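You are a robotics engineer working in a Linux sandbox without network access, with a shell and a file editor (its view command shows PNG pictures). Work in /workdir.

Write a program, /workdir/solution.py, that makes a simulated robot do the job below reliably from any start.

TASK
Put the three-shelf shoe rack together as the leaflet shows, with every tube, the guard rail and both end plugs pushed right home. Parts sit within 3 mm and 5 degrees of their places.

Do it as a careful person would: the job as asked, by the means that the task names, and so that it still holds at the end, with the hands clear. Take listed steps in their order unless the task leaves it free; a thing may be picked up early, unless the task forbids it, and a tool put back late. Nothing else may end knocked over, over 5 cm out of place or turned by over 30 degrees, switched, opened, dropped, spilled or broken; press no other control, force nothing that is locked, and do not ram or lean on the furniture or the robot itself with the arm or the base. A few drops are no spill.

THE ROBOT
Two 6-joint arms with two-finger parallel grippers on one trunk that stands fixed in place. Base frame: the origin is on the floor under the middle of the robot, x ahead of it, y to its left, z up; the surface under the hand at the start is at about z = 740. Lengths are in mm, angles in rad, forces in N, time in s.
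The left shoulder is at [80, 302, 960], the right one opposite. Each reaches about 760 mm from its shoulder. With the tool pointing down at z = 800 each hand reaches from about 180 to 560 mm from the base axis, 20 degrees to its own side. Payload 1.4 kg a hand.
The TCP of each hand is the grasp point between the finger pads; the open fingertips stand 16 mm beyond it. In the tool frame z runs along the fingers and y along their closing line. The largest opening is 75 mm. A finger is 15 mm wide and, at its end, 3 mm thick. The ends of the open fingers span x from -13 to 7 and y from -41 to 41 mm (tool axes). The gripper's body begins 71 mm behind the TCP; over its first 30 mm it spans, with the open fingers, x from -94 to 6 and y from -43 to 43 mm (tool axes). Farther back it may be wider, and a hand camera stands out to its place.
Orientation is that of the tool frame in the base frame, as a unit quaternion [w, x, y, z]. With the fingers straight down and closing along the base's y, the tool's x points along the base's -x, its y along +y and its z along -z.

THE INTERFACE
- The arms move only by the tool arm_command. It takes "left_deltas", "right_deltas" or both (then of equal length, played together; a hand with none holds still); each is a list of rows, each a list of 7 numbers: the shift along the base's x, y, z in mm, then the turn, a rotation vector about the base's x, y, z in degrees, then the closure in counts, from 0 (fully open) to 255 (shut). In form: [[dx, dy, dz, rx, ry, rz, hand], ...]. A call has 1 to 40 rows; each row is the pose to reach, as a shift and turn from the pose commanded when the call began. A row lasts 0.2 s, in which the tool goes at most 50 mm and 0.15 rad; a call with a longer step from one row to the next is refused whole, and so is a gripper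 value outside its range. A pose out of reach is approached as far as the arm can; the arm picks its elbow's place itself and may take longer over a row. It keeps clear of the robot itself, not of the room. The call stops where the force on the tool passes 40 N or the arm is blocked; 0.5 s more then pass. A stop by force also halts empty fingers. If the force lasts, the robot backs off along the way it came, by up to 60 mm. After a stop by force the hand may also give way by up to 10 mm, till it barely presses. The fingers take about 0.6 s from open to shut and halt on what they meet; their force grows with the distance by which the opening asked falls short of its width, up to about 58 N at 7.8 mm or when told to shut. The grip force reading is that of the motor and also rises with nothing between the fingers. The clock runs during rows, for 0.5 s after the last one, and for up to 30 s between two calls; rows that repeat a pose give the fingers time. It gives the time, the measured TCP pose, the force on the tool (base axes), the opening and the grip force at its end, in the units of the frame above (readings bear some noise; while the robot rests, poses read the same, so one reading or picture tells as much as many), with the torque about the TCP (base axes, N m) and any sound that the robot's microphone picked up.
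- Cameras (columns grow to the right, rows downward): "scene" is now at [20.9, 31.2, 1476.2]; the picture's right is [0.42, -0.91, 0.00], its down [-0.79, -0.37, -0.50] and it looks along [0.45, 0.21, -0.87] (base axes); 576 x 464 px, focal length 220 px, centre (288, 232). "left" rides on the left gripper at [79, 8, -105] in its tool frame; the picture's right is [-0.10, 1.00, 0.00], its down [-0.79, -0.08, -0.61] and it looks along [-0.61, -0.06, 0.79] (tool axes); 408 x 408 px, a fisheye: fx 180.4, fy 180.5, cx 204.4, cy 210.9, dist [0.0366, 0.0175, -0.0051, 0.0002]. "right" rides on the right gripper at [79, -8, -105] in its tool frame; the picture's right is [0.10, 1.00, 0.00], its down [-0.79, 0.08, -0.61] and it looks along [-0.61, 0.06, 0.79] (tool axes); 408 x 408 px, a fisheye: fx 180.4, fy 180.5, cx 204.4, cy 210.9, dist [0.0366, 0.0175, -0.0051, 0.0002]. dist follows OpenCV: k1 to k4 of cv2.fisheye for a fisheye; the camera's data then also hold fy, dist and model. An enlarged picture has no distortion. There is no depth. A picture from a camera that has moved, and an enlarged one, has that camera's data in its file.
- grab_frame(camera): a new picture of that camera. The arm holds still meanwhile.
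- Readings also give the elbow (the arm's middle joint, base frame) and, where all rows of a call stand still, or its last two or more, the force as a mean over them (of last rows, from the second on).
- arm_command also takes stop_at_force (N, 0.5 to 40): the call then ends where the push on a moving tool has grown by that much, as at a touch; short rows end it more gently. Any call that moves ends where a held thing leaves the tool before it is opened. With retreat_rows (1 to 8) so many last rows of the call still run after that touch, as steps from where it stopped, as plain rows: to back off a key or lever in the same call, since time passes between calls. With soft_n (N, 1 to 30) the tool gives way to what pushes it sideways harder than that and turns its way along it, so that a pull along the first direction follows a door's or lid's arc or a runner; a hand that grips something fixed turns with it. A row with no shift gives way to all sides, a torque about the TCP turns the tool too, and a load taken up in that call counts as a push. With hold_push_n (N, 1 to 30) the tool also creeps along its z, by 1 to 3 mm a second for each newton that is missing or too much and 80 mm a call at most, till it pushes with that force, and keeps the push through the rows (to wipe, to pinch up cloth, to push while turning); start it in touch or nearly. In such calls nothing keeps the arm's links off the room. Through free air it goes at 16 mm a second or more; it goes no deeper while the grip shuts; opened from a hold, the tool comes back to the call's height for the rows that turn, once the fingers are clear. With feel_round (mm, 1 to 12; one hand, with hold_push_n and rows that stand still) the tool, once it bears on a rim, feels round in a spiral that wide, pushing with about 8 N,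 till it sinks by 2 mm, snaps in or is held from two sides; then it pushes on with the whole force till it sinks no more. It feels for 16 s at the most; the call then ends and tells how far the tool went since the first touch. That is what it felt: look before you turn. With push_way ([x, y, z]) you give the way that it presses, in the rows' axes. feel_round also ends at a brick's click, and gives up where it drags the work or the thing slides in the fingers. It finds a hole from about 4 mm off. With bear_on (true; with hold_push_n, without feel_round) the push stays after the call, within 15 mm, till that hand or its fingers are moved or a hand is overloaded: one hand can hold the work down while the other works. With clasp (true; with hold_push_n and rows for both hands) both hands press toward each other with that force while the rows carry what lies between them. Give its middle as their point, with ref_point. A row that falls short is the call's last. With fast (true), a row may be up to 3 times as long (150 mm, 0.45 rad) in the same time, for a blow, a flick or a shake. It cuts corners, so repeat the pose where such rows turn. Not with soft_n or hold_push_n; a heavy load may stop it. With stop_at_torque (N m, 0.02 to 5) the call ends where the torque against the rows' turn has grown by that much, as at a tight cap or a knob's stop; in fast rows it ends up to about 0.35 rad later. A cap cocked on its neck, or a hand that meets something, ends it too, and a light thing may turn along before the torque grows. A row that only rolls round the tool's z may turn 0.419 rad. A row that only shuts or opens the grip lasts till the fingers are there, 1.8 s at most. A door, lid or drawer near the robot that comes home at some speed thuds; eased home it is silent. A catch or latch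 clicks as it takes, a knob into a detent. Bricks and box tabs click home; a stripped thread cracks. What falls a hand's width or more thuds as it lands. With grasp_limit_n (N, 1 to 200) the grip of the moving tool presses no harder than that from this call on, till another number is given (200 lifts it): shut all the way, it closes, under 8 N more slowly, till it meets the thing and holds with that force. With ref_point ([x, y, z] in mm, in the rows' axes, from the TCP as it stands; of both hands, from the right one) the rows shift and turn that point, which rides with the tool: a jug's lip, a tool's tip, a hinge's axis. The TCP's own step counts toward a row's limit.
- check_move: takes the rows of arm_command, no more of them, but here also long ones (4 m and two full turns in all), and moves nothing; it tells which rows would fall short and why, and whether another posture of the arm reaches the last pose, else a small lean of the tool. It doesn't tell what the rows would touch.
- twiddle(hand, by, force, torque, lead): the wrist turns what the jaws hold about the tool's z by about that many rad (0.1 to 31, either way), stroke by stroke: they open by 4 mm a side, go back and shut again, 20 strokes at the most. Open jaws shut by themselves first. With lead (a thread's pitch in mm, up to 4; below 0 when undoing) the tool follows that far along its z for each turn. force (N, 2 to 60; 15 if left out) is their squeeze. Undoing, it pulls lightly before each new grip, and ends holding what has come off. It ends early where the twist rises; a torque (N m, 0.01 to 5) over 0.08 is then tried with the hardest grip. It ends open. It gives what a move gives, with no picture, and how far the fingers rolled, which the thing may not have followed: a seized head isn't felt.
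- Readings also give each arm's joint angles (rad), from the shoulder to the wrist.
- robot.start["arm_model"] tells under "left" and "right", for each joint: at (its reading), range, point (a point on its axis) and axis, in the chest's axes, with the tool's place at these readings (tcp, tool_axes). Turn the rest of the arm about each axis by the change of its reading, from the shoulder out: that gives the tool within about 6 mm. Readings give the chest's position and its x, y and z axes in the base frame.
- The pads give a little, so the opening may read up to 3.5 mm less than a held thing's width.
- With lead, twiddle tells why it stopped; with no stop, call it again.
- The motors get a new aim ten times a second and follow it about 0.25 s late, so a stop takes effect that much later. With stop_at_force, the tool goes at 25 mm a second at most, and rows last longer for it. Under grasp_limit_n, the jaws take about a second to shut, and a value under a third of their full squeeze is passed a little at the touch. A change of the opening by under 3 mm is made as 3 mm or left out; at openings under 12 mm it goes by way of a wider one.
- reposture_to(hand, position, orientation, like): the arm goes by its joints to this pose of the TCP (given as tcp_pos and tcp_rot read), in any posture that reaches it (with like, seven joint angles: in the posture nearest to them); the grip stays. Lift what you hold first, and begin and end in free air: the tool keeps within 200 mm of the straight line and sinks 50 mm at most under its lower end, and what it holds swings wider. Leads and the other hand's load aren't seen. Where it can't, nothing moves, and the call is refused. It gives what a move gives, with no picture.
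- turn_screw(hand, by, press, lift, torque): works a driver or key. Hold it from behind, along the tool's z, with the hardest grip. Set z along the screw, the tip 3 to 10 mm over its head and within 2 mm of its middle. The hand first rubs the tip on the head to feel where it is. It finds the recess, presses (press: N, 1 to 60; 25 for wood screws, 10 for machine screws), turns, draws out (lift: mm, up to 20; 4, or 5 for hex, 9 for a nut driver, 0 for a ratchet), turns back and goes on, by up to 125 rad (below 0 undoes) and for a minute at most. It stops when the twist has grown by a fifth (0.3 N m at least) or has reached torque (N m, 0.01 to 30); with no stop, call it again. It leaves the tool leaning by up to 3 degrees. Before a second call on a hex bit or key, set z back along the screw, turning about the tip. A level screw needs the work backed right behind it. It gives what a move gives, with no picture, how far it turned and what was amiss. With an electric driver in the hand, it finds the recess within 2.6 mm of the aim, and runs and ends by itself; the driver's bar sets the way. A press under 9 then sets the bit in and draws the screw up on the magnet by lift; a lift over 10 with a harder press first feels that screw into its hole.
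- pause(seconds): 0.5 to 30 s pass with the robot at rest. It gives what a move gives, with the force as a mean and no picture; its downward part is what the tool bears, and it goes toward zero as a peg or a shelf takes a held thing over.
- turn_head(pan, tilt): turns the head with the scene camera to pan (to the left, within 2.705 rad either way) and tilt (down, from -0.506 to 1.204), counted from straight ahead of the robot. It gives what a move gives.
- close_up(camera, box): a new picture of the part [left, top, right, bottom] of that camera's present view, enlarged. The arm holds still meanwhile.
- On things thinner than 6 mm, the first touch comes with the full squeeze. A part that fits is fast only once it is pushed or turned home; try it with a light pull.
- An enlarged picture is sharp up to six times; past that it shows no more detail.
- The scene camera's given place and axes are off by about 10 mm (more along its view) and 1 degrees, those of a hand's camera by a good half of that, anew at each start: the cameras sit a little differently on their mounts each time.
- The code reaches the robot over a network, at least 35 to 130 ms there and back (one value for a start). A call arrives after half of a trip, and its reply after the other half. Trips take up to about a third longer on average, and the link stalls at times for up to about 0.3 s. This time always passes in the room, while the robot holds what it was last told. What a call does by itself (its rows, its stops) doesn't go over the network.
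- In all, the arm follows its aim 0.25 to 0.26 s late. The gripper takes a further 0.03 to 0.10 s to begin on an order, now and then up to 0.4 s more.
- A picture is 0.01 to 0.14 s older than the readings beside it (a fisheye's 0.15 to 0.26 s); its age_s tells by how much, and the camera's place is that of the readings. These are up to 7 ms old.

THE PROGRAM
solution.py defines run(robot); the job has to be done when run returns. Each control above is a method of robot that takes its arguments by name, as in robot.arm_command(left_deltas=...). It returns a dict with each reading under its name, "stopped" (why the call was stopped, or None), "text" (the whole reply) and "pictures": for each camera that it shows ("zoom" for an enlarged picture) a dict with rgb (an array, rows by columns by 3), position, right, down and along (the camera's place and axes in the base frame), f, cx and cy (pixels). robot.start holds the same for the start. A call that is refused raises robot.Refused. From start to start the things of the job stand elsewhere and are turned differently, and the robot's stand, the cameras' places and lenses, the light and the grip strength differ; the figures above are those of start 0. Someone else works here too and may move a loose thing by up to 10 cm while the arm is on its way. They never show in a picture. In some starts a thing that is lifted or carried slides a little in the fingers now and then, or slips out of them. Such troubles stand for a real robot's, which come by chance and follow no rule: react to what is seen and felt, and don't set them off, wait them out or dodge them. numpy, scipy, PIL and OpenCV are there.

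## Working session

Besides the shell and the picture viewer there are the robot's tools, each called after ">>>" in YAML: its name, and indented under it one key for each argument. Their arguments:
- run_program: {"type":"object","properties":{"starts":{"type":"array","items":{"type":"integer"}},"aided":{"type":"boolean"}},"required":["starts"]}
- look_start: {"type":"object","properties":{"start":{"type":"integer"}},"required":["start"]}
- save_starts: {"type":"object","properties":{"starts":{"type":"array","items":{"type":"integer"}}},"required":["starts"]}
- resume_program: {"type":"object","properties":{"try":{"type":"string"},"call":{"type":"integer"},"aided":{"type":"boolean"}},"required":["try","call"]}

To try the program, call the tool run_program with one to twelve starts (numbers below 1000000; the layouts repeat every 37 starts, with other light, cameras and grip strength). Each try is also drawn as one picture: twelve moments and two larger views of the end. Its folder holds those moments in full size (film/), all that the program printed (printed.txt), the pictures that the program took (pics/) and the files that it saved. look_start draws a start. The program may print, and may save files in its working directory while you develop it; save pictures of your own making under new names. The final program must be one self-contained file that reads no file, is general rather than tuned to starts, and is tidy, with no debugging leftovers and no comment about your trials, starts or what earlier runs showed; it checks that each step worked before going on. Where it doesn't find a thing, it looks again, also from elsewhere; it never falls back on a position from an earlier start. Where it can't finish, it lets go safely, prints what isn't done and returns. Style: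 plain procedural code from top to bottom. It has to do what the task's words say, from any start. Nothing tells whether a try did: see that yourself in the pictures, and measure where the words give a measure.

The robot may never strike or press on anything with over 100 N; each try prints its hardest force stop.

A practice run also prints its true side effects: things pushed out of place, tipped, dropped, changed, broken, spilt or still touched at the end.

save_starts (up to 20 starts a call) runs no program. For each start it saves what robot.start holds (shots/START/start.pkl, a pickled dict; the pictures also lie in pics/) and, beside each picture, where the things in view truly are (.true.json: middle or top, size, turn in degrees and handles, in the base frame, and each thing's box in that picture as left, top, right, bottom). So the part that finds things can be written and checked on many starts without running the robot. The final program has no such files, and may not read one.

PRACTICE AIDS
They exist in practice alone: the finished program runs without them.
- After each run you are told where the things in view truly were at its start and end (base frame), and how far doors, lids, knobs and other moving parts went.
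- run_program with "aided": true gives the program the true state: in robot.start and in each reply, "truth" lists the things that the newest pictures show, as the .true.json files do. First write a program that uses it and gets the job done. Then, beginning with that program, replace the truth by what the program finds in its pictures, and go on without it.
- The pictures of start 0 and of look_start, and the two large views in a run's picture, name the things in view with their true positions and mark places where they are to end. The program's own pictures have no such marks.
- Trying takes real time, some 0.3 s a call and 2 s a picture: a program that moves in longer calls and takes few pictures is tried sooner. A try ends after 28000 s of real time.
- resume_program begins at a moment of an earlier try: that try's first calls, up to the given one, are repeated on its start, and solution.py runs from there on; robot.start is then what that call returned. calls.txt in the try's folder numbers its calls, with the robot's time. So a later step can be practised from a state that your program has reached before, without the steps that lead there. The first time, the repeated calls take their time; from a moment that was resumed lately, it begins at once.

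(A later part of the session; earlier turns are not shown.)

```bash
cd /workdir && cat src/see.py src/shelves.py
```

```text
# ---------------------------------------------------------------- cameras

def camera_pose(picture):
    axes = np.c_[picture['right'], picture['down'], picture['along']]
    return rigid(Rotation.from_matrix(axes).as_matrix(), picture['position'])


def eye(name):
    """Camera-from-table transform, as well as it is known now."""
    return inv(S['scene'] if name == 'scene' else camera_of(name))


def pixels(picture, v):
    """Where points in the camera's frame show in a picture."""
    v = np.asarray(v, float)
    if picture.get('model') == 'fisheye':
        r = np.hypot(v[..., 0], v[..., 1]) + 1e-9
        angle = np.arctan2(r, v[..., 2])
        scale = angle * np.polyval([*picture['dist'][::-1], 1], np.minimum(angle, 1.6) ** 2) / r
    else:
        scale = 1 / np.maximum(v[..., 2], 1e-3)
    return np.stack([picture['f'] * scale * v[..., 0] + picture['cx'],
                     picture.get('fy', picture['f']) * scale * v[..., 1] + picture['cy']], -1)


def rays(picture, u):
    x = (u[..., 0] - picture['cx']) / picture['f']
    y = (u[..., 1] - picture['cy']) / picture.get('fy', picture['f'])
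    r = np.hypot(x, y) + 1e-9
    if picture.get('model') == 'fisheye':
        t = np.linspace(0, 1.6, 400)
        angle = np.interp(r, t * np.polyval([*picture['dist'][::-1], 1], t ** 2), t)
    else:
        angle = np.arctan(r)
    return np.stack([x / r * np.sin(angle), y / r * np.sin(angle), np.cos(angle)], -1)


def on_plane(picture, T, u):
    """Where pixels meet the xy plane of T (camera-from-plane), in T's coordinates."""
    X = inv(T)
    d = rays(picture, u) @ X[:3, :3].T
    t = -X[2, 3] / np.where(np.abs(d[..., 2]) < 1e-9, 1e-9, d[..., 2])
    return X[:3, 3] + d * np.where(t > 0, t, 1e6)[..., None]


def sample(picture, v):
    """Colours at a 2-D array of points in the camera's frame, and which are in view."""
    u = np.clip(pixels(picture, v) - 0.5, -1e4, 1e4).astype(np.float32)
    height, width = picture['rgb'].shape[:2]
    inside = (u[..., 0] > 1) & (u[..., 0] < width - 2) & (u[..., 1] > 1) & (u[..., 1] < height - 2)
    colours = cv2.remap(picture['rgb'].astype(np.float32), u[..., 0], u[..., 1], cv2.INTER_CUBIC,
                        borderMode=cv2.BORDER_REPLICATE)
    return colours.clip(0, 255), inside


def grid(x0, x1, y0, y1, spacing, z=0.0):
    x, y = np.meshgrid(np.arange(x0, x1 + 1e-6, spacing), np.arange(y0, y1 + 1e-6, spacing))
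    return np.stack([x, y, np.full_like(x, z)], -1)


def whole_view(name):
    picture = call('grab_frame', camera=name)['pictures'][name]
    picture['from'] = eye(name) if 'scene' in S else None
    return picture


def close_view(name, points, margin=8.0):
    """Enlarged picture round some points of the table frame, or None if they are out of view."""
    lens = S['lenses'][name]
    size = np.array(lens['rgb'].shape[1::-1])
    v = put(eye(name), np.reshape(points, (-1, 3)))
    v = v[v[:, 2] > 0.42 * np.linalg.norm(v, axis=1)]
    u = pixels(lens, v)
    u = u[(u > 0).all(1) & (u < size).all(1)]
    if not len(u):
        return None
    pad = margin * lens['f'] / (v[:, 2] if name == 'scene' else np.linalg.norm(v, axis=1)).min()
    middle, half = (u.min(0) + u.max(0)) / 2, np.maximum(np.ptp(u, axis=0) / 2 + pad, 14)
    border = 0 if name == 'scene' else 7
    low, high = np.maximum(middle - half, border), np.minimum(middle + half, size - border)
    picture = call('close_up', camera=name, box=[int(round(b)) for b in (*low, *high)])['pictures']['zoom']
    picture['eye'], picture['from'] = name, eye(name)
    return picture


def peak(score):
    """Sub-pixel place of the best score, and that score; -1 if it lies on the border."""
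    j, i = np.unravel_index(np.argmax(score), score.shape)
    if not (0 < j < score.shape[0] - 1 and 0 < i < score.shape[1] - 1):
        return np.array([i, j], float), -1.0
    w = score[j - 1:j + 2, i - 1:i + 2].astype(float)
    slope = np.array([w[1, 2] - w[1, 0], w[2, 1] - w[0, 1]]) / 2
    mixed = (w[2, 2] + w[0, 0] - w[0, 2] - w[2, 0]) / 4
    bend = np.array([[w[1, 2] + w[1, 0] - 2 * w[1, 1], mixed], [mixed, w[2, 1] + w[0, 1] - 2 * w[1, 1]]])
    return np.array([i, j]) + np.clip(-np.linalg.solve(bend - 1e-9 * np.eye(2), slope), -1, 1), score[j, i]


def ring_scores(picture, T, centre, reach, radius, wall, spacing, outer=0.6):
    """How well a rim round a dark bore fits at every place near `centre` in the xy plane of T."""
    k = int(round(reach / spacing))
    n = k + int((radius + wall) / spacing) + 2
    colours, inside = sample(picture, put(T, grid(-n, n, -n, n, 1) * spacing + centre))
    light = np.log(colours.max(2) + 15)

    def at(r, angle):
        M = np.float32([[1, 0, n - k + r * np.cos(angle) / spacing], [0, 1, n - k + r * np.sin(angle) / spacing]])
        return cv2.warpAffine(light, M, (2 * k + 1, 2 * k + 1), flags=cv2.INTER_LINEAR | cv2.WARP_INVERSE_MAP)
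    score = 0
    for angle in np.arange(24) * np.pi / 12:
        rim = at(radius, angle)
        score = score + np.tanh((rim - at(radius - wall, angle)) / 0.25)
        score = score + outer * np.tanh((rim - at(radius + wall, angle)) / 0.25)
    return score / 24 / (1 + outer) * inside[n - k:n + k + 1, n - k:n + k + 1]


def find_ring(picture, T, centre, reach, radius=6.8, wall=1.9, outer=0.6):
    centre = np.array(centre, float)
    for reach, spacing in ((reach, 0.5), (1.5, 0.25)):
        u, score = peak(ring_scores(picture, T, centre, reach, radius, wall, spacing, outer))
        centre[:2] += (u - round(reach / spacing)) * spacing
        if score < 0:
            break
    return centre, score


# ---------------------------------------------------------------- prints

def learn_print(pictures, T, half_x, half_y, spacing=0.6):
    """Flat copy of a printed face (table-from-face T), from pictures that show it."""
    total, weight = 0, 1e-6
    for picture in pictures:
        colours, inside = sample(picture, put(eye(picture['eye']) @ T, grid(-half_x, half_x, -half_y, half_y, spacing)))
        share = np.minimum(cv2.distanceTransform(inside.astype(np.uint8), cv2.DIST_L2, 3), 40)[..., None]
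        total, weight = total + colours * share, weight + share
    return dict(rgb=(total / weight).astype(np.float32), half=np.array([half_x, half_y]), spacing=spacing)


def detail(image, size):
    image = np.sqrt(image.astype(np.float32).clip(0))
    return cv2.GaussianBlur(image, (0, 0), 0.8) - cv2.GaussianBlur(image, (0, 0), size)


def match_print(picture, T, copy, reach, half=11, shrink=1):
    """Points of a print (camera-from-face T) and the pixels where they are truly seen."""
    height, width = np.array(picture['rgb'].shape[:2]) // shrink
    image = cv2.resize(picture['rgb'][:height * shrink, :width * shrink], (width, height), interpolation=cv2.INTER_AREA)
    fine = (grid(0, 2 * width - 1, 0, 2 * height - 1, 1)[..., :2] + 0.5) * shrink / 2
    place = on_plane(picture, T, fine)[..., :2]
    inside = (np.abs(place) < copy['half']).all(2)
    nothing = np.zeros((0, 3)), np.zeros((0, 2))
    if inside.sum() < 2000:
        return nothing
    place = ((place + copy['half']) / copy['spacing']).clip(-1e4, 1e4).astype(np.float32)
    footprint = np.median(np.minimum(*[np.linalg.norm(np.gradient(place, axis=a), axis=2)[inside] for a in (0, 1)]))
    source = cv2.GaussianBlur(copy['rgb'], (0, 0), max(0.3, 0.5 * footprint))
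    model = cv2.remap(source, place[..., 0], place[..., 1], cv2.INTER_LINEAR, borderMode=cv2.BORDER_REPLICATE)
    model = detail(cv2.resize(model, (width, height), interpolation=cv2.INTER_AREA), 0.6 * half)
    image = cv2.copyMakeBorder(detail(image, 0.6 * half), reach, reach, reach, reach, cv2.BORDER_CONSTANT)
    usable = cv2.erode(inside[::2, ::2].astype(np.uint8), np.ones((2 * half + 1,) * 2, np.uint8), borderValue=0)
    stride = max(2 * half // 3, int(np.sqrt(usable.sum() / 120)))
    expected, seen = [], []
    for j, i in np.argwhere(usable[::stride, ::stride]) * stride:
        patch = model[j - half:j + half + 1, i - half:i + half + 1]
        weak, strong = np.linalg.eigvalsh(np.cov(np.diff(patch, axis=1)[1:].ravel(), np.diff(patch, axis=0)[:, 1:].ravel()))
        if weak < max(0.004, 0.06 * strong):
            continue
        window = image[j - half:j + half + 1 + 2 * reach, i - half:i + half + 1 + 2 * reach]
        u, score = peak(cv2.matchTemplate(window, patch, cv2.TM_CCOEFF_NORMED))
        if score > 0.62:
            expected.append([i, j])
            seen.append(u - reach + [i, j])
    if not seen:
        return nothing
    return on_plane(picture, T, (np.array(expected) + 0.5) * shrink), (np.array(seen) + 0.5) * shrink


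def agreeing(picture, T, points, seen, within):
    """The matches that are displaced alike, so that stray ones are left out."""
    if len(points) < 4:
        return points[:0], seen[:0]
    moved = seen - pixels(picture, put(T, points))
    apart = np.linalg.norm(seen[:, None] - seen, axis=2)
    alike = np.linalg.norm(moved[:, None] - moved, axis=2) < within + 0.07 * apart
    keep = alike[alike.sum(1).argmax()]
    return points[keep], seen[keep]


def fit(misses, prior, tolerance):
    """Small pose change that brings the misses (pixels) to zero, its information, and the misses left."""
    weight = np.linalg.cholesky(np.linalg.inv(prior)).T
    x = np.zeros(6)
    scales = np.array([0.1, 0.1, 0.1, 3e-4, 3e-4, 3e-4])
    for wide in (8, 4, 2, 1, 1, 1):
        r = misses(x)
        J = np.array([misses(x + d) - r for d in np.diag(scales)]).T / scales
        w = 1 / (tolerance ** 2 + (r / wide) ** 2)
        information = J.T @ (J * w[:, None])
        x = x - np.linalg.solve(information + weight.T @ weight, J.T @ (w * r) + weight.T @ weight @ x)
    return x, information, misses(x)


def spread(mm, degrees):
    return np.diag(np.r_[np.broadcast_to(mm, 3), np.radians(np.broadcast_to(degrees, 3))] ** 2)


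def face_points(T, copy):
    return put(T, grid(-copy['half'][0], copy['half'][0], -copy['half'][1], copy['half'][1], 15).reshape(-1, 3))


def track_print(pictures, T, copy, prior, rough=False):
    """Pose of a printed face near T, and the number of patches that bear it out."""
    count = 0
    for reach, shrink, tolerance in ((14, 3, 2.0), (6, 2, 1.0), (3, 1, 0.35))[0 if rough else 1:]:
        found = []
        for picture in pictures:
            C = eye(picture['eye'])
            points, seen = match_print(picture, C @ T, copy, reach, 11 if shrink == 1 else 8, shrink)
            found.append((picture, C, *agreeing(picture, C @ T, points, seen, 2.5 * shrink)))
        if sum(len(f[2]) for f in found) < 6:
            count = 0
            continue
        x, _, left = fit(lambda x: np.concatenate([(pixels(p, put(C @ T @ nudge(x), points)) - seen).ravel()
                                                   for p, C, points, seen in found]), prior, tolerance)
        T = T @ nudge(x)
        count = int((np.linalg.norm(left.reshape(-1, 2), axis=1) < 2 * tolerance).sum())
    return T, count


def learn_point(hand, picture, point, seen):
    """Teach the arm that its camera shows a known point of the table frame where it had placed `seen`."""
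    C, pixel = picture['from'], pixels(picture, put(picture['from'], seen))
    x, information, _ = fit(lambda x: pixels(picture, put(inv(nudge(x)) @ C, point)) - pixel, spread(30, 0.01), 0.25 * picture['f'] / put(C, point)[2])
    learn_arm(hand, inv(C) @ nudge(x), np.linalg.inv(information + np.linalg.inv(spread(100, 30))))
    picture['from'] = eye(hand)


def locate_hand(hand, faces, rough=False):
    """Find the hand's camera against shelf prints at known places and teach that to the arm."""
    copy, C = S['print'], eye(hand)
    H = camera_slopes(hand)
    prior = 4 * H @ S[hand]['cov'] @ H.T + spread(1.0, 0.15)
    start = C

    def improve(pairs, reach, shrink, tolerance):
        found = []
        for picture, T in pairs:
            points, seen = match_print(picture, C @ T, copy, reach, 11 if reach < 5 else 8, shrink)
            points, seen = agreeing(picture, C @ T, points, seen, 2.5 * shrink)
            found.append((picture, put(T, points), seen))
        if sum(len(f[1]) for f in found) < 8:
            return C, None, 0
        x, information, left = fit(lambda x: np.concatenate([(pixels(p, put(inv(nudge(x)) @ start, points)) - seen).ravel()
                                                             for p, points, seen in found]), prior, tolerance)
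        good = int((np.linalg.norm(left.reshape(-1, 2), axis=1) < 2 * tolerance).sum())
        return inv(nudge(x)) @ start, information, good

    if rough:
        picture = whole_view(hand)
        for reach, tolerance in ((24, 2.0), (6, 0.7)):
            C, _, good = improve([(picture, T) for T in faces], reach, 1, tolerance)
    pairs = []
    for T in faces:
        points = face_points(T, copy)
        v = put(C, points)
        points = points[v[:, 2] > 0.58 * np.linalg.norm(v, axis=1)]
        if len(points) > 40 and len(pairs) < 2:
            pairs.append((close_view(hand, points, 0), T))
    pairs = [pair for pair in pairs if pair[0] is not None]
    C, _, good = improve(pairs, 7, 2, 1.0)
    C, information, good = improve(pairs, 3, 1, 0.35)
    note('locate', hand, len(pairs), good, twist(start @ inv(C)) * [1, 1, 1, 57.3, 57.3, 57.3])  # DEV
    if good < 15:
        return False
    learn_arm(hand, inv(C), np.linalg.inv(information * 12 / good + np.linalg.inv(spread(30, 5))) + spread(0.1, 0.015))
    return True


# ---------------------------------------------------------------- the shelves
# A shelf's frame lies in the plane of its socket rims, with x along its length.

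RIM_Z = 778.0
HALF_LENGTH, HALF_WIDTH = 211.4, 114.1
SOCKETS = np.array([[a * HALF_LENGTH, b * HALF_WIDTH, 0.0] for a in (-1, 1) for b in (-1, 1)])
PRINT_FACE = shift(z=-5.1)
PRINT_HALF = (180.0, 95.0)


def table_map(picture, z, spacing):
    """The table as seen from above at height z; rows run along y, columns along x."""
    points = grid(60, 1000, -450, 1050, spacing, z)
    return sample(picture, put(eye('scene'), points))[0], points


def clear_shelf_guess(picture):
    """Rough pose of the shelf whose blue print shows best as a whole."""
    colours, points = table_map(picture, RIM_Z - 5, 3.0)
    r, g, b = np.moveaxis(colours + 5, 2, 0)
    printed = ((b > 1.45 * r) | (r > 1.9 * g) | (g > 2.2 * b)) & (colours.max(2) > 50)
    printed = cv2.morphologyEx(printed.astype(np.uint8), cv2.MORPH_CLOSE, np.ones((9, 9), np.uint8))
    guesses = []
    for outline in cv2.findContours(printed, cv2.RETR_EXTERNAL, cv2.CHAIN_APPROX_SIMPLE)[0]:
        (i, j), sides, angle = cv2.minAreaRect(outline)
        yaw = np.radians(angle + 90 * (sides[1] > sides[0]))
        miss = np.abs(3.0 * np.sort(sides) - [206, 370]).sum()
        guesses.append((miss, flat(*(points[0, 0, :2] + 3.0 * np.array([i, j])), RIM_Z, (yaw + np.pi / 2) % np.pi - np.pi / 2)))
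    return [T for miss, T in sorted(guesses, key=lambda guess: guess[0]) if miss < 70]


def shelf_by_sockets(T):
    """Exact pose of a shelf from its four socket rims, and the pictures used."""
    C, found, pictures = eye('scene'), [], []
    for end in (SOCKETS[:2], SOCKETS[2:]):
        picture = close_view('scene', put(T, np.r_[end, end * [-0.1, 1, 1]]), 25)
        pictures.append(picture)
        for socket in end:
            centre, score = find_ring(picture, C @ T, socket, 24)
            if score < 0.68:
                return None, pictures
            found.append((picture, socket, pixels(picture, put(C @ T, centre))))
    x, _, left = fit(lambda x: np.concatenate([pixels(p, put(C @ T @ nudge(x), socket)) - seen for p, socket, seen in found]),
                     spread(30, 3), 0.3)
    return (T @ nudge(x) if np.abs(left).max() < 1.0 else None), pictures


def search_print(picture, z, near=None, reach=160.0):
    """Rough poses of flat shelves at rim height z, best first, from a scene picture."""
    spacing = 4.0
    colours, points = table_map(picture, z - 5, spacing / 2)
    image = detail(cv2.resize(colours, None, fx=0.5, fy=0.5, interpolation=cv2.INTER_AREA), 8)
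    copy = S['print']
    small = cv2.GaussianBlur(copy['rgb'], (0, 0), 3)
    found = []
    for yaw in np.radians(np.arange(0, 360, 5)):
        if near is not None and np.cos(yaw - yaw_of(near)) < 0.6:
            continue
        local = put(inv(flat(0, 0, 0, yaw)), grid(-204, 204, -204, 204, spacing))[..., :2]
        mask = (np.abs(local) < copy['half'] - 4).all(2).astype(np.float32)
        u = ((local + copy['half']) / copy['spacing']).astype(np.float32)
        model = detail(cv2.remap(small, u[..., 0], u[..., 1], cv2.INTER_LINEAR, borderMode=cv2.BORDER_REFLECT), 8) * mask[..., None]
        energy = cv2.matchTemplate((image ** 2).sum(2), mask, cv2.TM_CCORR).clip(0)
        size = (model ** 2).sum()
        score = cv2.matchTemplate(image, model, cv2.TM_CCORR) / np.sqrt(size * (energy + 0.1 * size))
        for _ in range(3):
            j, i = np.unravel_index(score.argmax(), score.shape)
            centre = points[0, 0, :2] + 205 + spacing * np.array([i, j])
            if near is None or np.linalg.norm(centre - near[:2, 3]) < reach:
                found.append((score[j, i], flat(*centre, z, yaw)))
            score[max(j - 40, 0):j + 40, max(i - 40, 0):i + 40] = -1
    best = []
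    for score, T in sorted(found, key=lambda f: -f[0]):
        if score > 0.3 and all(np.linalg.norm(T[:2, 3] - B[:2, 3]) > 200 for B in best):
            note('search', round(score, 2), T[:2, 3], np.degrees(yaw_of(T)))  # DEV
            best.append(T)
    return best


def see_shelf(T, prior, rough=False):
    """Pose of a shelf near T from the scene camera, or None."""
    picture = close_view('scene', face_points(T @ PRINT_FACE, S['print']), 20 if rough else 5)
    if picture is None:
        return None
    face, count = track_print([picture], T @ PRINT_FACE, S['print'], prior, rough)
    note('see_shelf', count, twist(face @ inv(PRINT_FACE)) * [1, 1, 1, 57.3, 57.3, 57.3])  # DEV
    return face @ inv(PRINT_FACE) if count >= 14 else None


def levelled(T):
    return flat(*T[:2, 3], T[2, 3], yaw_of(T))


def survey_shelves():
    """Learn the print from a shelf in clear view, find all three, and level the table frame on them."""
    picture = whole_view('scene')
    for guess in clear_shelf_guess(picture):
        first, pictures = shelf_by_sockets(guess)
        if first is not None:
            break
    else:
        return None
    S['print'] = learn_print(pictures, first @ PRINT_FACE, *PRINT_HALF)
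    shelves = [see_shelf(T, spread(25, 3), True) for T in search_print(picture, first[2, 3])[:3]]
    if len(shelves) < 3 or any(T is None for T in shelves):
        return None
    corners = np.vstack([put(T, SOCKETS * 0.7) for T in shelves])
    normal = np.linalg.svd(corners - corners.mean(0))[2][2]
    level = about(S['scene'][:3, 3], np.cross(normal * np.sign(normal[2]), UP))
    level = shift(z=RIM_Z - put(level, corners)[:, 2].mean()) @ level
    S['scene'] = level @ S['scene']
    note('level', put(level, corners)[:, 2] - RIM_Z)  # DEV
    return sorted((see_shelf_on(levelled(level @ T), RIM_Z) for T in shelves), key=lambda T: T[1, 3])


def see_shelf_on(T, z, rough=False):
    """Pose of a shelf that is known to lie level with its rims at height z."""
    return see_shelf(flat(*T[:2, 3], z, yaw_of(T)), spread([20, 20, 0.01], [0.001, 0.001, 4]), rough)
```

```bash
cd /workdir && cat src/parts.py src/dev.py
```

```text
# ---------------------------------------------------------------- rods
# Tubes, sleeves, the rail and the plugs are seen by their outlines. An outline
# mark is (picture, point of the part, pixel where it shows, normal of the edge in
# mm per pixel). A belief is a part's pose and its covariance, in the part's axes.

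def edge_strength(colours, along):
    """Colour gradients of a sampled strip, across (columns) and along it, after smoothing along it."""
    smooth = cv2.GaussianBlur(np.sqrt(colours + 8), (0, 0), sigmaX=0.7, sigmaY=along)
    return np.gradient(smooth, axis=1), np.gradient(smooth, axis=0)


def rod_sides(picture, T, A, B, radius, reach, tilt=None, slack=0.05):
    """Marks on both sides of a rod whose axis runs from A to B in the frame T (camera-from-part), and a score."""
    A, B, eye_at = np.array(A, float), np.array(B, float), inv(T)[:3, 3]
    side = unit(np.cross(B - A, A - eye_at))
    spacing = max(0.6 * np.linalg.norm((A + B) / 2 - eye_at) / picture['f'], reach / 70)
    k, w = int(reach / spacing), radius / spacing
    m = int((reach if tilt is None else tilt) / spacing) + 1
    n = k + m + int(w) + 4
    colours, inside = sample(picture, put(T, np.linspace(A, B, 96)[:, None] + np.arange(-n, n + 1)[:, None] * spacing * side))
    rows = np.flatnonzero(inside[:, n])
    if len(rows) < 30:
        return [], 0.0
    across, along = (np.linalg.norm(g, axis=2)[rows] for g in edge_strength(colours, 0.8))
    along *= spacing / (np.linalg.norm(B - A) / 95)
    strength = (np.log1p(across / 0.05) * across ** 2 / (across ** 2 + 6 * along ** 2 + 1e-6) * inside[rows]).astype(np.float32)
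    size = strength.shape[::-1]
    profile = np.array([cv2.warpAffine(strength, np.float32([[1, 2 * s / size[1], -s], [0, 1, 0]]), size,
                                       flags=cv2.INTER_LINEAR | cv2.WARP_INVERSE_MAP).mean(0) for s in range(-m - 2, m + 3)])
    ridge = (profile - cv2.GaussianBlur(profile, (0, 0), sigmaX=4, sigmaY=0.1) * 0.5).clip(0)
    loose = max(1, int(round(slack * w)))
    best = cv2.dilate(ridge, np.ones((3, 2 * loose + 1), np.uint8))
    columns = np.arange(n - k, n + k + 1)
    pair = np.sqrt(best[2:-2, columns - int(round(w))] * best[2:-2, columns + int(round(w))])
    j, i = np.unravel_index(pair.argmax(), pair.shape)
    ends = A + (B - A) * rows[[0, -1], None] / 95
    marks = []
    for sign in (-1, 1):
        column = columns[i] + sign * int(round(w))
        u = peak(np.pad(profile[j:j + 5, column - loose - 1:column + loose + 2], 1, 'edge') - 1e-3 * np.pad(np.zeros((5, 2 * loose + 3)), 1, constant_values=1))[0]
        offset, slope = u[0] + column - loose - 2 - n, u[1] + j - m - 3
        seen = pixels(picture, put(T, ends + np.outer(offset + slope * np.array([-1, 1]), side) * spacing))
        normal = unit((seen[1] - seen[0])[::-1] * [1, -1])
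        size = (pixels(picture, put(T, ends + side)) - pixels(picture, put(T, ends))) @ normal
        marks += [(picture, end + sign * radius * side, pixel, normal / s) for end, pixel, s in zip(ends, seen, size)]
    return marks, pair[j, i]


def rod_end(picture, T, end, outward, radius, reach, plain):
    """Mark on the outline of a rod's flat end, and a score. A plain rod ends at the first clear edge."""
    end, outward, eye_at = np.array(end, float), unit(outward), inv(T)[:3, 3]
    view = unit(end - eye_at)
    side = unit(np.cross(outward, view))
    bulge = np.cross(outward, side) * np.copysign(1, view @ outward)
    spacing = 0.6 * np.linalg.norm(end - eye_at) / picture['f'] / np.linalg.norm(np.cross(outward, view))
    angles = np.arcsin(np.linspace(-0.75, 0.75, 15))
    arc = end + radius * (np.outer(np.sin(angles), side) + np.outer(np.cos(angles), bulge))
    k = int(reach / spacing) + 1
    colours, inside = sample(picture, put(T, arc[:, None] + np.arange(-k, k + 1)[:, None] * spacing * outward))
    profile = (np.log1p(np.linalg.norm(edge_strength(colours, 0.5)[0], axis=2) / 0.05) * inside).mean(0)
    if plain:
        clear = (profile[:-1] > 1.35) & (np.diff(profile) < 0)
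        profile[clear.argmax() + 2:] *= 1 - clear.any()
    u, score = peak(np.outer([0.5, 1, 0.5], profile))
    seen = pixels(picture, put(T, arc[7] + np.outer([u[0] - k, u[0] - k + 1], outward) * spacing))
    return [(picture, arc[7], seen[0], unit(seen[1] - seen[0]) * put(T, end)[2] / picture['f'] * abs(put(T, view + eye_at)[2]))], score


def take_marks(belief, marks, tolerance=0.3):
    """Work marks into a belief, unless they are at odds with it."""
    T, prior = belief['T'], belief['cov']
    x, information, left = fit(lambda x: np.array([(pixels(picture, put(picture['from'] @ T @ nudge(x), point)) - seen) @ normal
                                                   for picture, point, seen, normal in marks]), prior, tolerance)
    surprise = x @ np.linalg.solve(prior, x) + left @ left / tolerance ** 2
    DEV['marks'].append((DEV['n'], [(m[0].get('n'), m[2]) for m in marks]))  # DEV
    DEV['last'] = f'{surprise:.0f}'  # DEV
    if surprise > 20:
        return False
    belief.update(T=T @ nudge(x), cov=np.linalg.inv(information + np.linalg.inv(prior)))
    return True


def point_doubt(belief, point):
    """Covariance of a point of the part, in the part's axes."""
    J = np.c_[np.eye(3), np.cross(np.eye(3), point).T]
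    return J @ belief['cov'] @ J.T


def unhidden(picture, points, skip):
    """Which points of the table frame are hidden neither by things nor by the left arm."""
    towards = inv(picture['from'])[:3, 3] - points
    length = np.minimum(np.linalg.norm(towards, axis=1, keepdims=True) - 25, 400)
    along = points[:, None] + (towards / np.linalg.norm(towards, axis=1, keepdims=True) * length)[:, None] * np.linspace(0.04, 1, 60)[:, None]
    free = distances(along.reshape(-1, 3))[[name not in skip and name != 'board' for name in S['boxes']]].min(0, initial=99) > 1
    if picture['eye'] != 'left':
        centres, radii = balls('left', S['left']['q'], S['left']['gap'], None)
        free &= (np.linalg.norm(along.reshape(-1, 1, 3) - centres, axis=2) > radii).all(1)
    return free.reshape(len(points), -1).all(1)


def see_sides(belief, picture, A, B, radius, skip=(), least=0.7):
    points = np.linspace(A, B, 16)
    points = points[unhidden(picture, put(belief['T'], points), skip)] if picture else points[:0]
    if len(points) < 5:
        return False
    T, A, B = picture['from'] @ belief['T'], points[0], points[-1]
    side = unit(np.cross(B - A, A - inv(T)[:3, 3]))
    reach = 1.5 + 3 * np.sqrt(max(side @ point_doubt(belief, p) @ side for p in (A, B)))
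    lever = np.cross((B - A) / 2, side)
    marks, score = rod_sides(picture, T, A, B, radius, reach, 0.7 + 3 * np.sqrt(lever @ belief['cov'][3:, 3:] @ lever))
    DEV['last'] = '-'  # DEV
    used = score > least and take_marks(belief, marks)
    DEV['sees'].append(f"{picture['eye']} sides {score:.1f} s{DEV['last']}{'' if used else ' NO'}")  # DEV
    return used


def see_end(belief, picture, end, outward, radius, skip=(), plain=False):
    if not picture or not unhidden(picture, put(belief['T'], [end + 5 * np.asarray(outward)]), skip)[0]:
        return False
    T = picture['from'] @ belief['T']
    view = unit(end - inv(T)[:3, 3])
    normal = (outward - view * (view @ outward)) / (1 - (view @ outward) ** 2)
    marks, score = rod_end(picture, T, end, outward, radius, 1.5 + 3 * np.sqrt(normal @ point_doubt(belief, end) @ normal), plain)
    DEV['last'] = '-'  # DEV
    used = score > 1.0 and take_marks(belief, marks)
    DEV['sees'].append(f"{picture['eye']} end {score:.1f} s{DEV['last']}{'' if used else ' NO'}")  # DEV
    return used


def see_mouth(belief, picture, centre, kind, skip=()):
    """Work a round opening that faces up the part's z into a belief."""
    if not picture or not unhidden(picture, put(belief['T'], [centre + 3 * UP]), skip)[0]:
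        return False
    radius, wall, outer, least = kind
    T = picture['from'] @ belief['T']
    view = unit(centre - inv(T)[:3, 3])
    onto = (np.eye(3) - np.outer(view, UP) / view[2])[:2]
    reach = 2 + 3 * np.sqrt(np.linalg.eigvalsh(onto @ point_doubt(belief, centre) @ onto.T).max())
    seen, score = find_ring(picture, T, centre, min(reach, 40), radius, wall, outer)
    marks = [(picture, np.array(centre, float), pixels(picture, put(T, seen)), normal * put(T, seen)[2] / picture['f']) for normal in np.eye(2)]
    DEV['last'] = '-'  # DEV
    used = score > least and take_marks(belief, marks)
    DEV['sees'].append(f"{picture['eye']} mouth {score:.2f} s{DEV['last']}{'' if used else ' NO'}")  # DEV
    return used


def carried(cov, X):
    """A pose covariance in the axes of one frame, as it is in the frame X (given in the first)."""
    R, p = inv(X)[:3, :3], inv(X)[:3, 3]
    A = np.block([[R, np.cross(p, R.T).T], [np.zeros((3, 3)), R]])
    return A @ cov @ A.T


def held_belief(hand, mm, degrees):
    """Belief about the held part, which may have shifted and turned in the fingers by so much (tool axes)."""
    return dict(T=held_at(hand), cov=carried(spread(mm, degrees), S[hand]['held']['pose']))


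def add_arm_doubt(belief, hand):
    """Widen a belief that rests on a hand's camera by how well that camera's place is known."""
    H = camera_slopes(hand)
    belief['cov'] = belief['cov'] + carried(3 * H @ S[hand]['cov'] @ H.T, eye(hand) @ belief['T'])


def sight_mouth(hand, picture, point, kind):
    """Let the arm learn from an opening whose place is known."""
    seen, score = find_ring(picture, picture['from'], point, 7, *kind[:3]) if picture else (point, 0)
    DEV['sees'].append(f"sight {score:.2f} {seen - point}")  # DEV
    if score > kind[3]:
        learn_point(hand, picture, point, seen)
    return score > kind[3]


def openings(picture, z, radius, wall, outer, least):
    """Dark round openings that lie level at height z, as (place, score), best first."""
    height, width = picture['rgb'].shape[:2]
    plane = picture['from'] @ shift(z=z)
    corners = on_plane(picture, plane, np.array([[0, 0], [width, 0], [0, height], [width, height]], float))
    centre, reach = (corners.min(0) + corners.max(0)) / 2, min(np.ptp(corners, axis=0).max() / 2, 300)
    scores = ring_scores(picture, plane, centre, reach, radius, wall, 0.8, outer)
    best = np.argwhere((scores == cv2.dilate(scores, np.ones((11, 11), np.uint8))) & (scores > least))
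    found = [(centre + [*(u[::-1] - len(scores) // 2) * 0.8, z], scores[tuple(u)]) for u in best]
    return sorted(found, key=lambda f: -f[1])


def blueness(picture, P):
    """Share of some points of the table frame that show the blue of the cloth."""
    colours, inside = sample(picture, put(picture['from'], np.reshape(P, (1, -1, 3))))
    return np.mean(inside & (colours[..., 2] + 4 > 1.45 * (colours[..., 0] + 4)))


def distinct(found, apart):
    """The best of every cluster of (place, score, ...), best first."""
    kept = []
    for one in sorted(found, key=lambda f: -f[1]):
        if all(np.linalg.norm(one[0] - other[0]) > apart for other in kept):
            kept.append(one)
    return kept


# ---------------------------------------------------------------- the loose parts
# A tube's frame lies at its top. A panel's lies in the middle of its upper edge
# and the rail's in the middle of its bar, with x along them. All have z up.

BOARD_Z = 751.0
TUBE_LENGTH, TUBE_RADIUS = 165.0, 5.0
PANEL_HEIGHT, SLEEVE_RADIUS = 122.0, 8.0
RAIL_HEIGHT = 77.0
# Round openings: radius and width of the rim, weight of its outer edge, least score.
SOCKET_MOUTH, TUBE_MOUTH, SLEEVE_MOUTH = (6.8, 1.9, 0.25, 0.6), (5.4, 2.4, 0, 0.7), (7.0, 2.2, 0.15, 0.5)


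def tube_score(picture, top, opening):
    """How well a dark opening, a shaft below it and that shaft's plain colour make a standing tube."""
    T = picture['from'] @ shift(*top)
    neck = rod_sides(picture, T, [0, 0, -8], [0, 0, -30], TUBE_RADIUS, 1.5, 0.6)[1]
    shaft = rod_sides(picture, T, [0, 0, -8], [0, 0, -135], TUBE_RADIUS, 4, 3.5)[1]
    colours = sample(picture, put(T, np.linspace([0, 0, -10], [0, 0, -130], 60)[None]))[0]
    busy = np.linalg.norm(np.diff(np.sqrt(colours[0] + 8), axis=0), axis=1).mean()
    return opening + 0.25 * min(neck, shaft, 1.4) - 0.5 * busy - blueness(picture, top + grid(-2, 2, -2, 2, 2))


def find_tubes(pictures, count):
    found = [(top, tube_score(picture, top, score)) for picture in pictures
             for top, score in openings(picture, BOARD_Z + TUBE_LENGTH, *TUBE_MOUTH)[:30]]
    found = distinct(found, 25)
    note('tubes', np.array([f[1] for f in found[:count + 2]]))  # DEV
    return [shift(*top) for top, score in found[:count] if score > 1.03]


def find_panels(pictures, count):
    mouths = distinct([(p, score, picture) for picture in pictures
                       for p, score in openings(picture, BOARD_Z + PANEL_HEIGHT, *SLEEVE_MOUTH)
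                       if blueness(picture, p + grid(-4, 4, -4, 4, 2)) > 0.8], 12)
    found = []
    for (near, _, _), (far, _, _) in itertools.permutations(mouths[:14], 2):
        if abs(np.linalg.norm(far - near) - 2 * HALF_WIDTH) < 7 and far[1] > near[1]:
            edge = np.linspace(near, far, 60)[4:-4]
            score = max(blueness(p, edge) * rod_sides(p, p['from'], edge[0], edge[-1], 1.5, 1.5, 1.0)[1] for p in pictures)
            found.append(((near + far) / 2, score, np.arctan2(*(far - near)[1::-1])))
    note('panels', np.array([f[1] for f in distinct(found, 10)[:count + 2]]))  # DEV
    return [flat(*middle, yaw) for middle, score, yaw in distinct(found, 10)[:count] if score > 1.0]


def find_bar(pictures, x_range, y):
    """Rough pose of the rail's bar where it passes y; its place along itself is not found here."""
    found = []
    for picture in pictures:
        for x in np.arange(*x_range, 20):
            T = flat(x, y, BOARD_Z + RAIL_HEIGHT, np.pi / 2)
            marks, score = rod_sides(picture, picture['from'] @ T, [-150, 0, 0], [150, 0, 0], TUBE_RADIUS, 12, 12)
            if marks and marks[1][1][0] - marks[0][1][0] > 150:
                belief = dict(T=T, cov=spread([0.01, 20, 0.01], [0.01, 0.01, 5]))
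                take_marks(belief, marks)
                T = belief['T']
                found.append((score * (1 - blueness(picture, put(T, grid(-100, 100, -3, 3, 3)))) ** 2, T))
    score, T = max(found, key=lambda f: f[0], default=(0, None))
    note('bar', score, twist(T))  # DEV
    return T if score > 1.0 else None

# ---------------------------------------------------------------- DEV
import pickle, time, traceback, copy as _copy
np.set_printoptions(precision=2, suppress=True, linewidth=200)
DEV = dict(n=0, log=[], t=0.0, trace=[], truth={}, sees=[], marks=[], last='')
PLAIN = ('t', '_tcp_pos', '_tcp_rot', '_contact_force', '_torque', '_finger_gap', '_grip_force', '_joint angles', '_elbow', 'chest position', 'chest axes', 'head pan, tilt', 'truth')
def note(*a):
    DEV['trace'].append(f"[{DEV['n']} {DEV['t']:.0f}s] " + ' '.join(f'{v:.2f}' if isinstance(v, (float, np.floating)) else str(v) for v in a))
def record(name, arguments, reply):
    DEV['n'] += 1; DEV['t'] = reply.get('t', DEV['t']); DEV['reply'] = reply
    e = dict(n=DEV['n'], name=name, args={k: v for k, v in arguments.items() if 'deltas' not in k})
    if reply.get('pictures'):
        p = list(reply['pictures'].values())[0]
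        e['pic'] = {k: v for k, v in p.items() if k != 'rgb'}; e['pic']['eye'] = arguments.get('camera')
        try: e['C'] = eye(arguments['camera']); e['tool'] = {h: where(h) for h in ('left', 'right')}
        except Exception: pass
    if reply.get('truth'):
        e['truth'] = reply['truth']; DEV['truth'] = reply['truth']
    if 'left_tcp_pos' in reply:
        e['rows'] = {k: v[-1] for k, v in arguments.items() if 'deltas' in k}; e['cmd0'] = {h: S[h]['command'] for h in ('left', 'right') if h in S}
        e['r'] = {k: v for k, v in reply.items() if k not in ('pictures', 'text', 'truth')}
        ex = [l for l in reply['text'].split('\n') if l.split(':')[0].replace('left', '').replace('right', '') not in PLAIN and 'joints allow' not in l and 'mean force' not in l and 'stops so far' not in l]
        if ex or reply['stopped']: note('  !', name, reply['stopped'], ex)
    DEV['log'].append(e)
def state(tag, h='left'):
    r = DEV['reply']
    note(tag, h, where(h)[:3, 3], 'lag', chain(h, S[h]['q'])[0][:3, 3] - S[h]['command'][:3, 3], 'F', np.array(r.get(h + '_mean force', S[h]['force'])), 'T', r.get(h + '_torque'), 'gap', S[h]['gap'], 'pitch', np.degrees(np.arcsin(-where(h)[2, 2])))
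def truth(name, near=None):
    T = DEV['truth']; T = T['things'] if isinstance(T, dict) else T
    T = [t for t in T if name in t['name']]
    if near is not None: T = sorted(T, key=lambda t: np.linalg.norm(np.subtract(t['centre'][:len(near)], near)))[:1]
    return T
def tr(name, near):
    for t in truth(name, near): note('   TRUE', t['name'], t['centre'], 'yaw', t['yaw'], 'tilt', t['tilt'], t['foot_top_z'])
def dump(tag='state'):
    pickle.dump(({k: v for k, v in S.items() if k != 'robot'}, DEV['n']), open(tag + '.pkl', 'wb'))
def restore(robot, path):
    s, n = pickle.load(open(path, 'rb')); S.update(s); S['robot'] = robot; DEV['n'] = n
    for h in ('left', 'right'): S[h]['lengths'] = arm_lengths(S[h])
    if 'pictures' not in robot.start or 'arm_model' not in robot.start or len(robot.start['pictures']) < 3:
        robot.start['pictures'] = S['lenses']
def finish():
    open('trace.txt', 'w').write('\n'.join(DEV['trace']) + '\n'); pickle.dump(DEV['log'], open('log.pkl', 'wb'))
    try: dump('end')
    except Exception: pass
def run(robot):
    DEV['truth'] = robot.start.get('truth') or {}
    try: main(robot)
    except Exception:
        note(traceback.format_exc()); print(traceback.format_exc()[-600:])
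    finally: finish()
def true_frame():
    """table-from-true, from the three shelves"""
    A = np.array([T[:2, 3] for T in S['rack'] + S['loose']]); B = np.array([truth('shelf', a)[0]['centre'][:2] for a in A])
    a, b = (A - A.mean(0)) @ [1, 1j], (B - B.mean(0)) @ [1, 1j]
    R = turn([0, 0, np.angle((a * b.conj()).sum())])
    S['true'] = rigid(R, np.r_[A.mean(0), 0] - R @ np.r_[B.mean(0), 0])
    note('true frame', twist(S['true']), put(S['true'], np.c_[B, B[:, 0] * 0])[:, :2] - A)
def true_at(name, near):
    near = put(inv(S['true']), np.r_[near, 0][:3])[:len(near)]
    t = (truth(name, near) + [dict(name='none', centre=[0, 0, 0], yaw=0, tilt=0, foot_top_z=0)])[0]
    return put(S['true'], t['centre']), t
def trt(name, near):
    p, t = true_at(name, near); note('   TRUE', t['name'], p, 'yaw', t['yaw'] + np.degrees(yaw_of(S['true'])), 'tilt', t['tilt'], t['foot_top_z'])
def knobs():
    return eval(open('/workdir/tmp/knobs.txt').read())
def told(tag, belief, T, *points):
    points = points or [np.zeros(3)]
    note(tag, '|'.join(DEV['sees']), 'turn', np.degrees(twist(inv(T) @ belief['T'])[3:]), *[f"moved {put(belief['T'], p) - put(T, p)} sd {np.sqrt(np.diag(point_doubt(belief, p))).round(1)}" for p in points])
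    DEV['sees'] = []
    if DEV['log']: DEV['log'][-1].setdefault('told', []).append((tag, belief['T'], T))
def check(tag):
    park('left'); whole_view('scene')
    if DEV['truth'] and 'true' in S:
        for T in S['rack']: note('shelf', T[:3, 3] - 19 * UP, np.degrees(yaw_of(T))); trt('shelf', T[:3, 3] - 19 * UP)
        for level, k in S['posts'][-4:]: note('post', level, k, true_at('tube', socket(level, k) + 64 * UP)[0] - socket(level, k) - 64 * UP)
        for level, end in S['walls'][-2:]: trt('panel', put(S['rack'][level], [end * HALF_LENGTH, 0, 61]))
    dump(tag); note('CHECK', tag, 'at call', DEV['n'])
```

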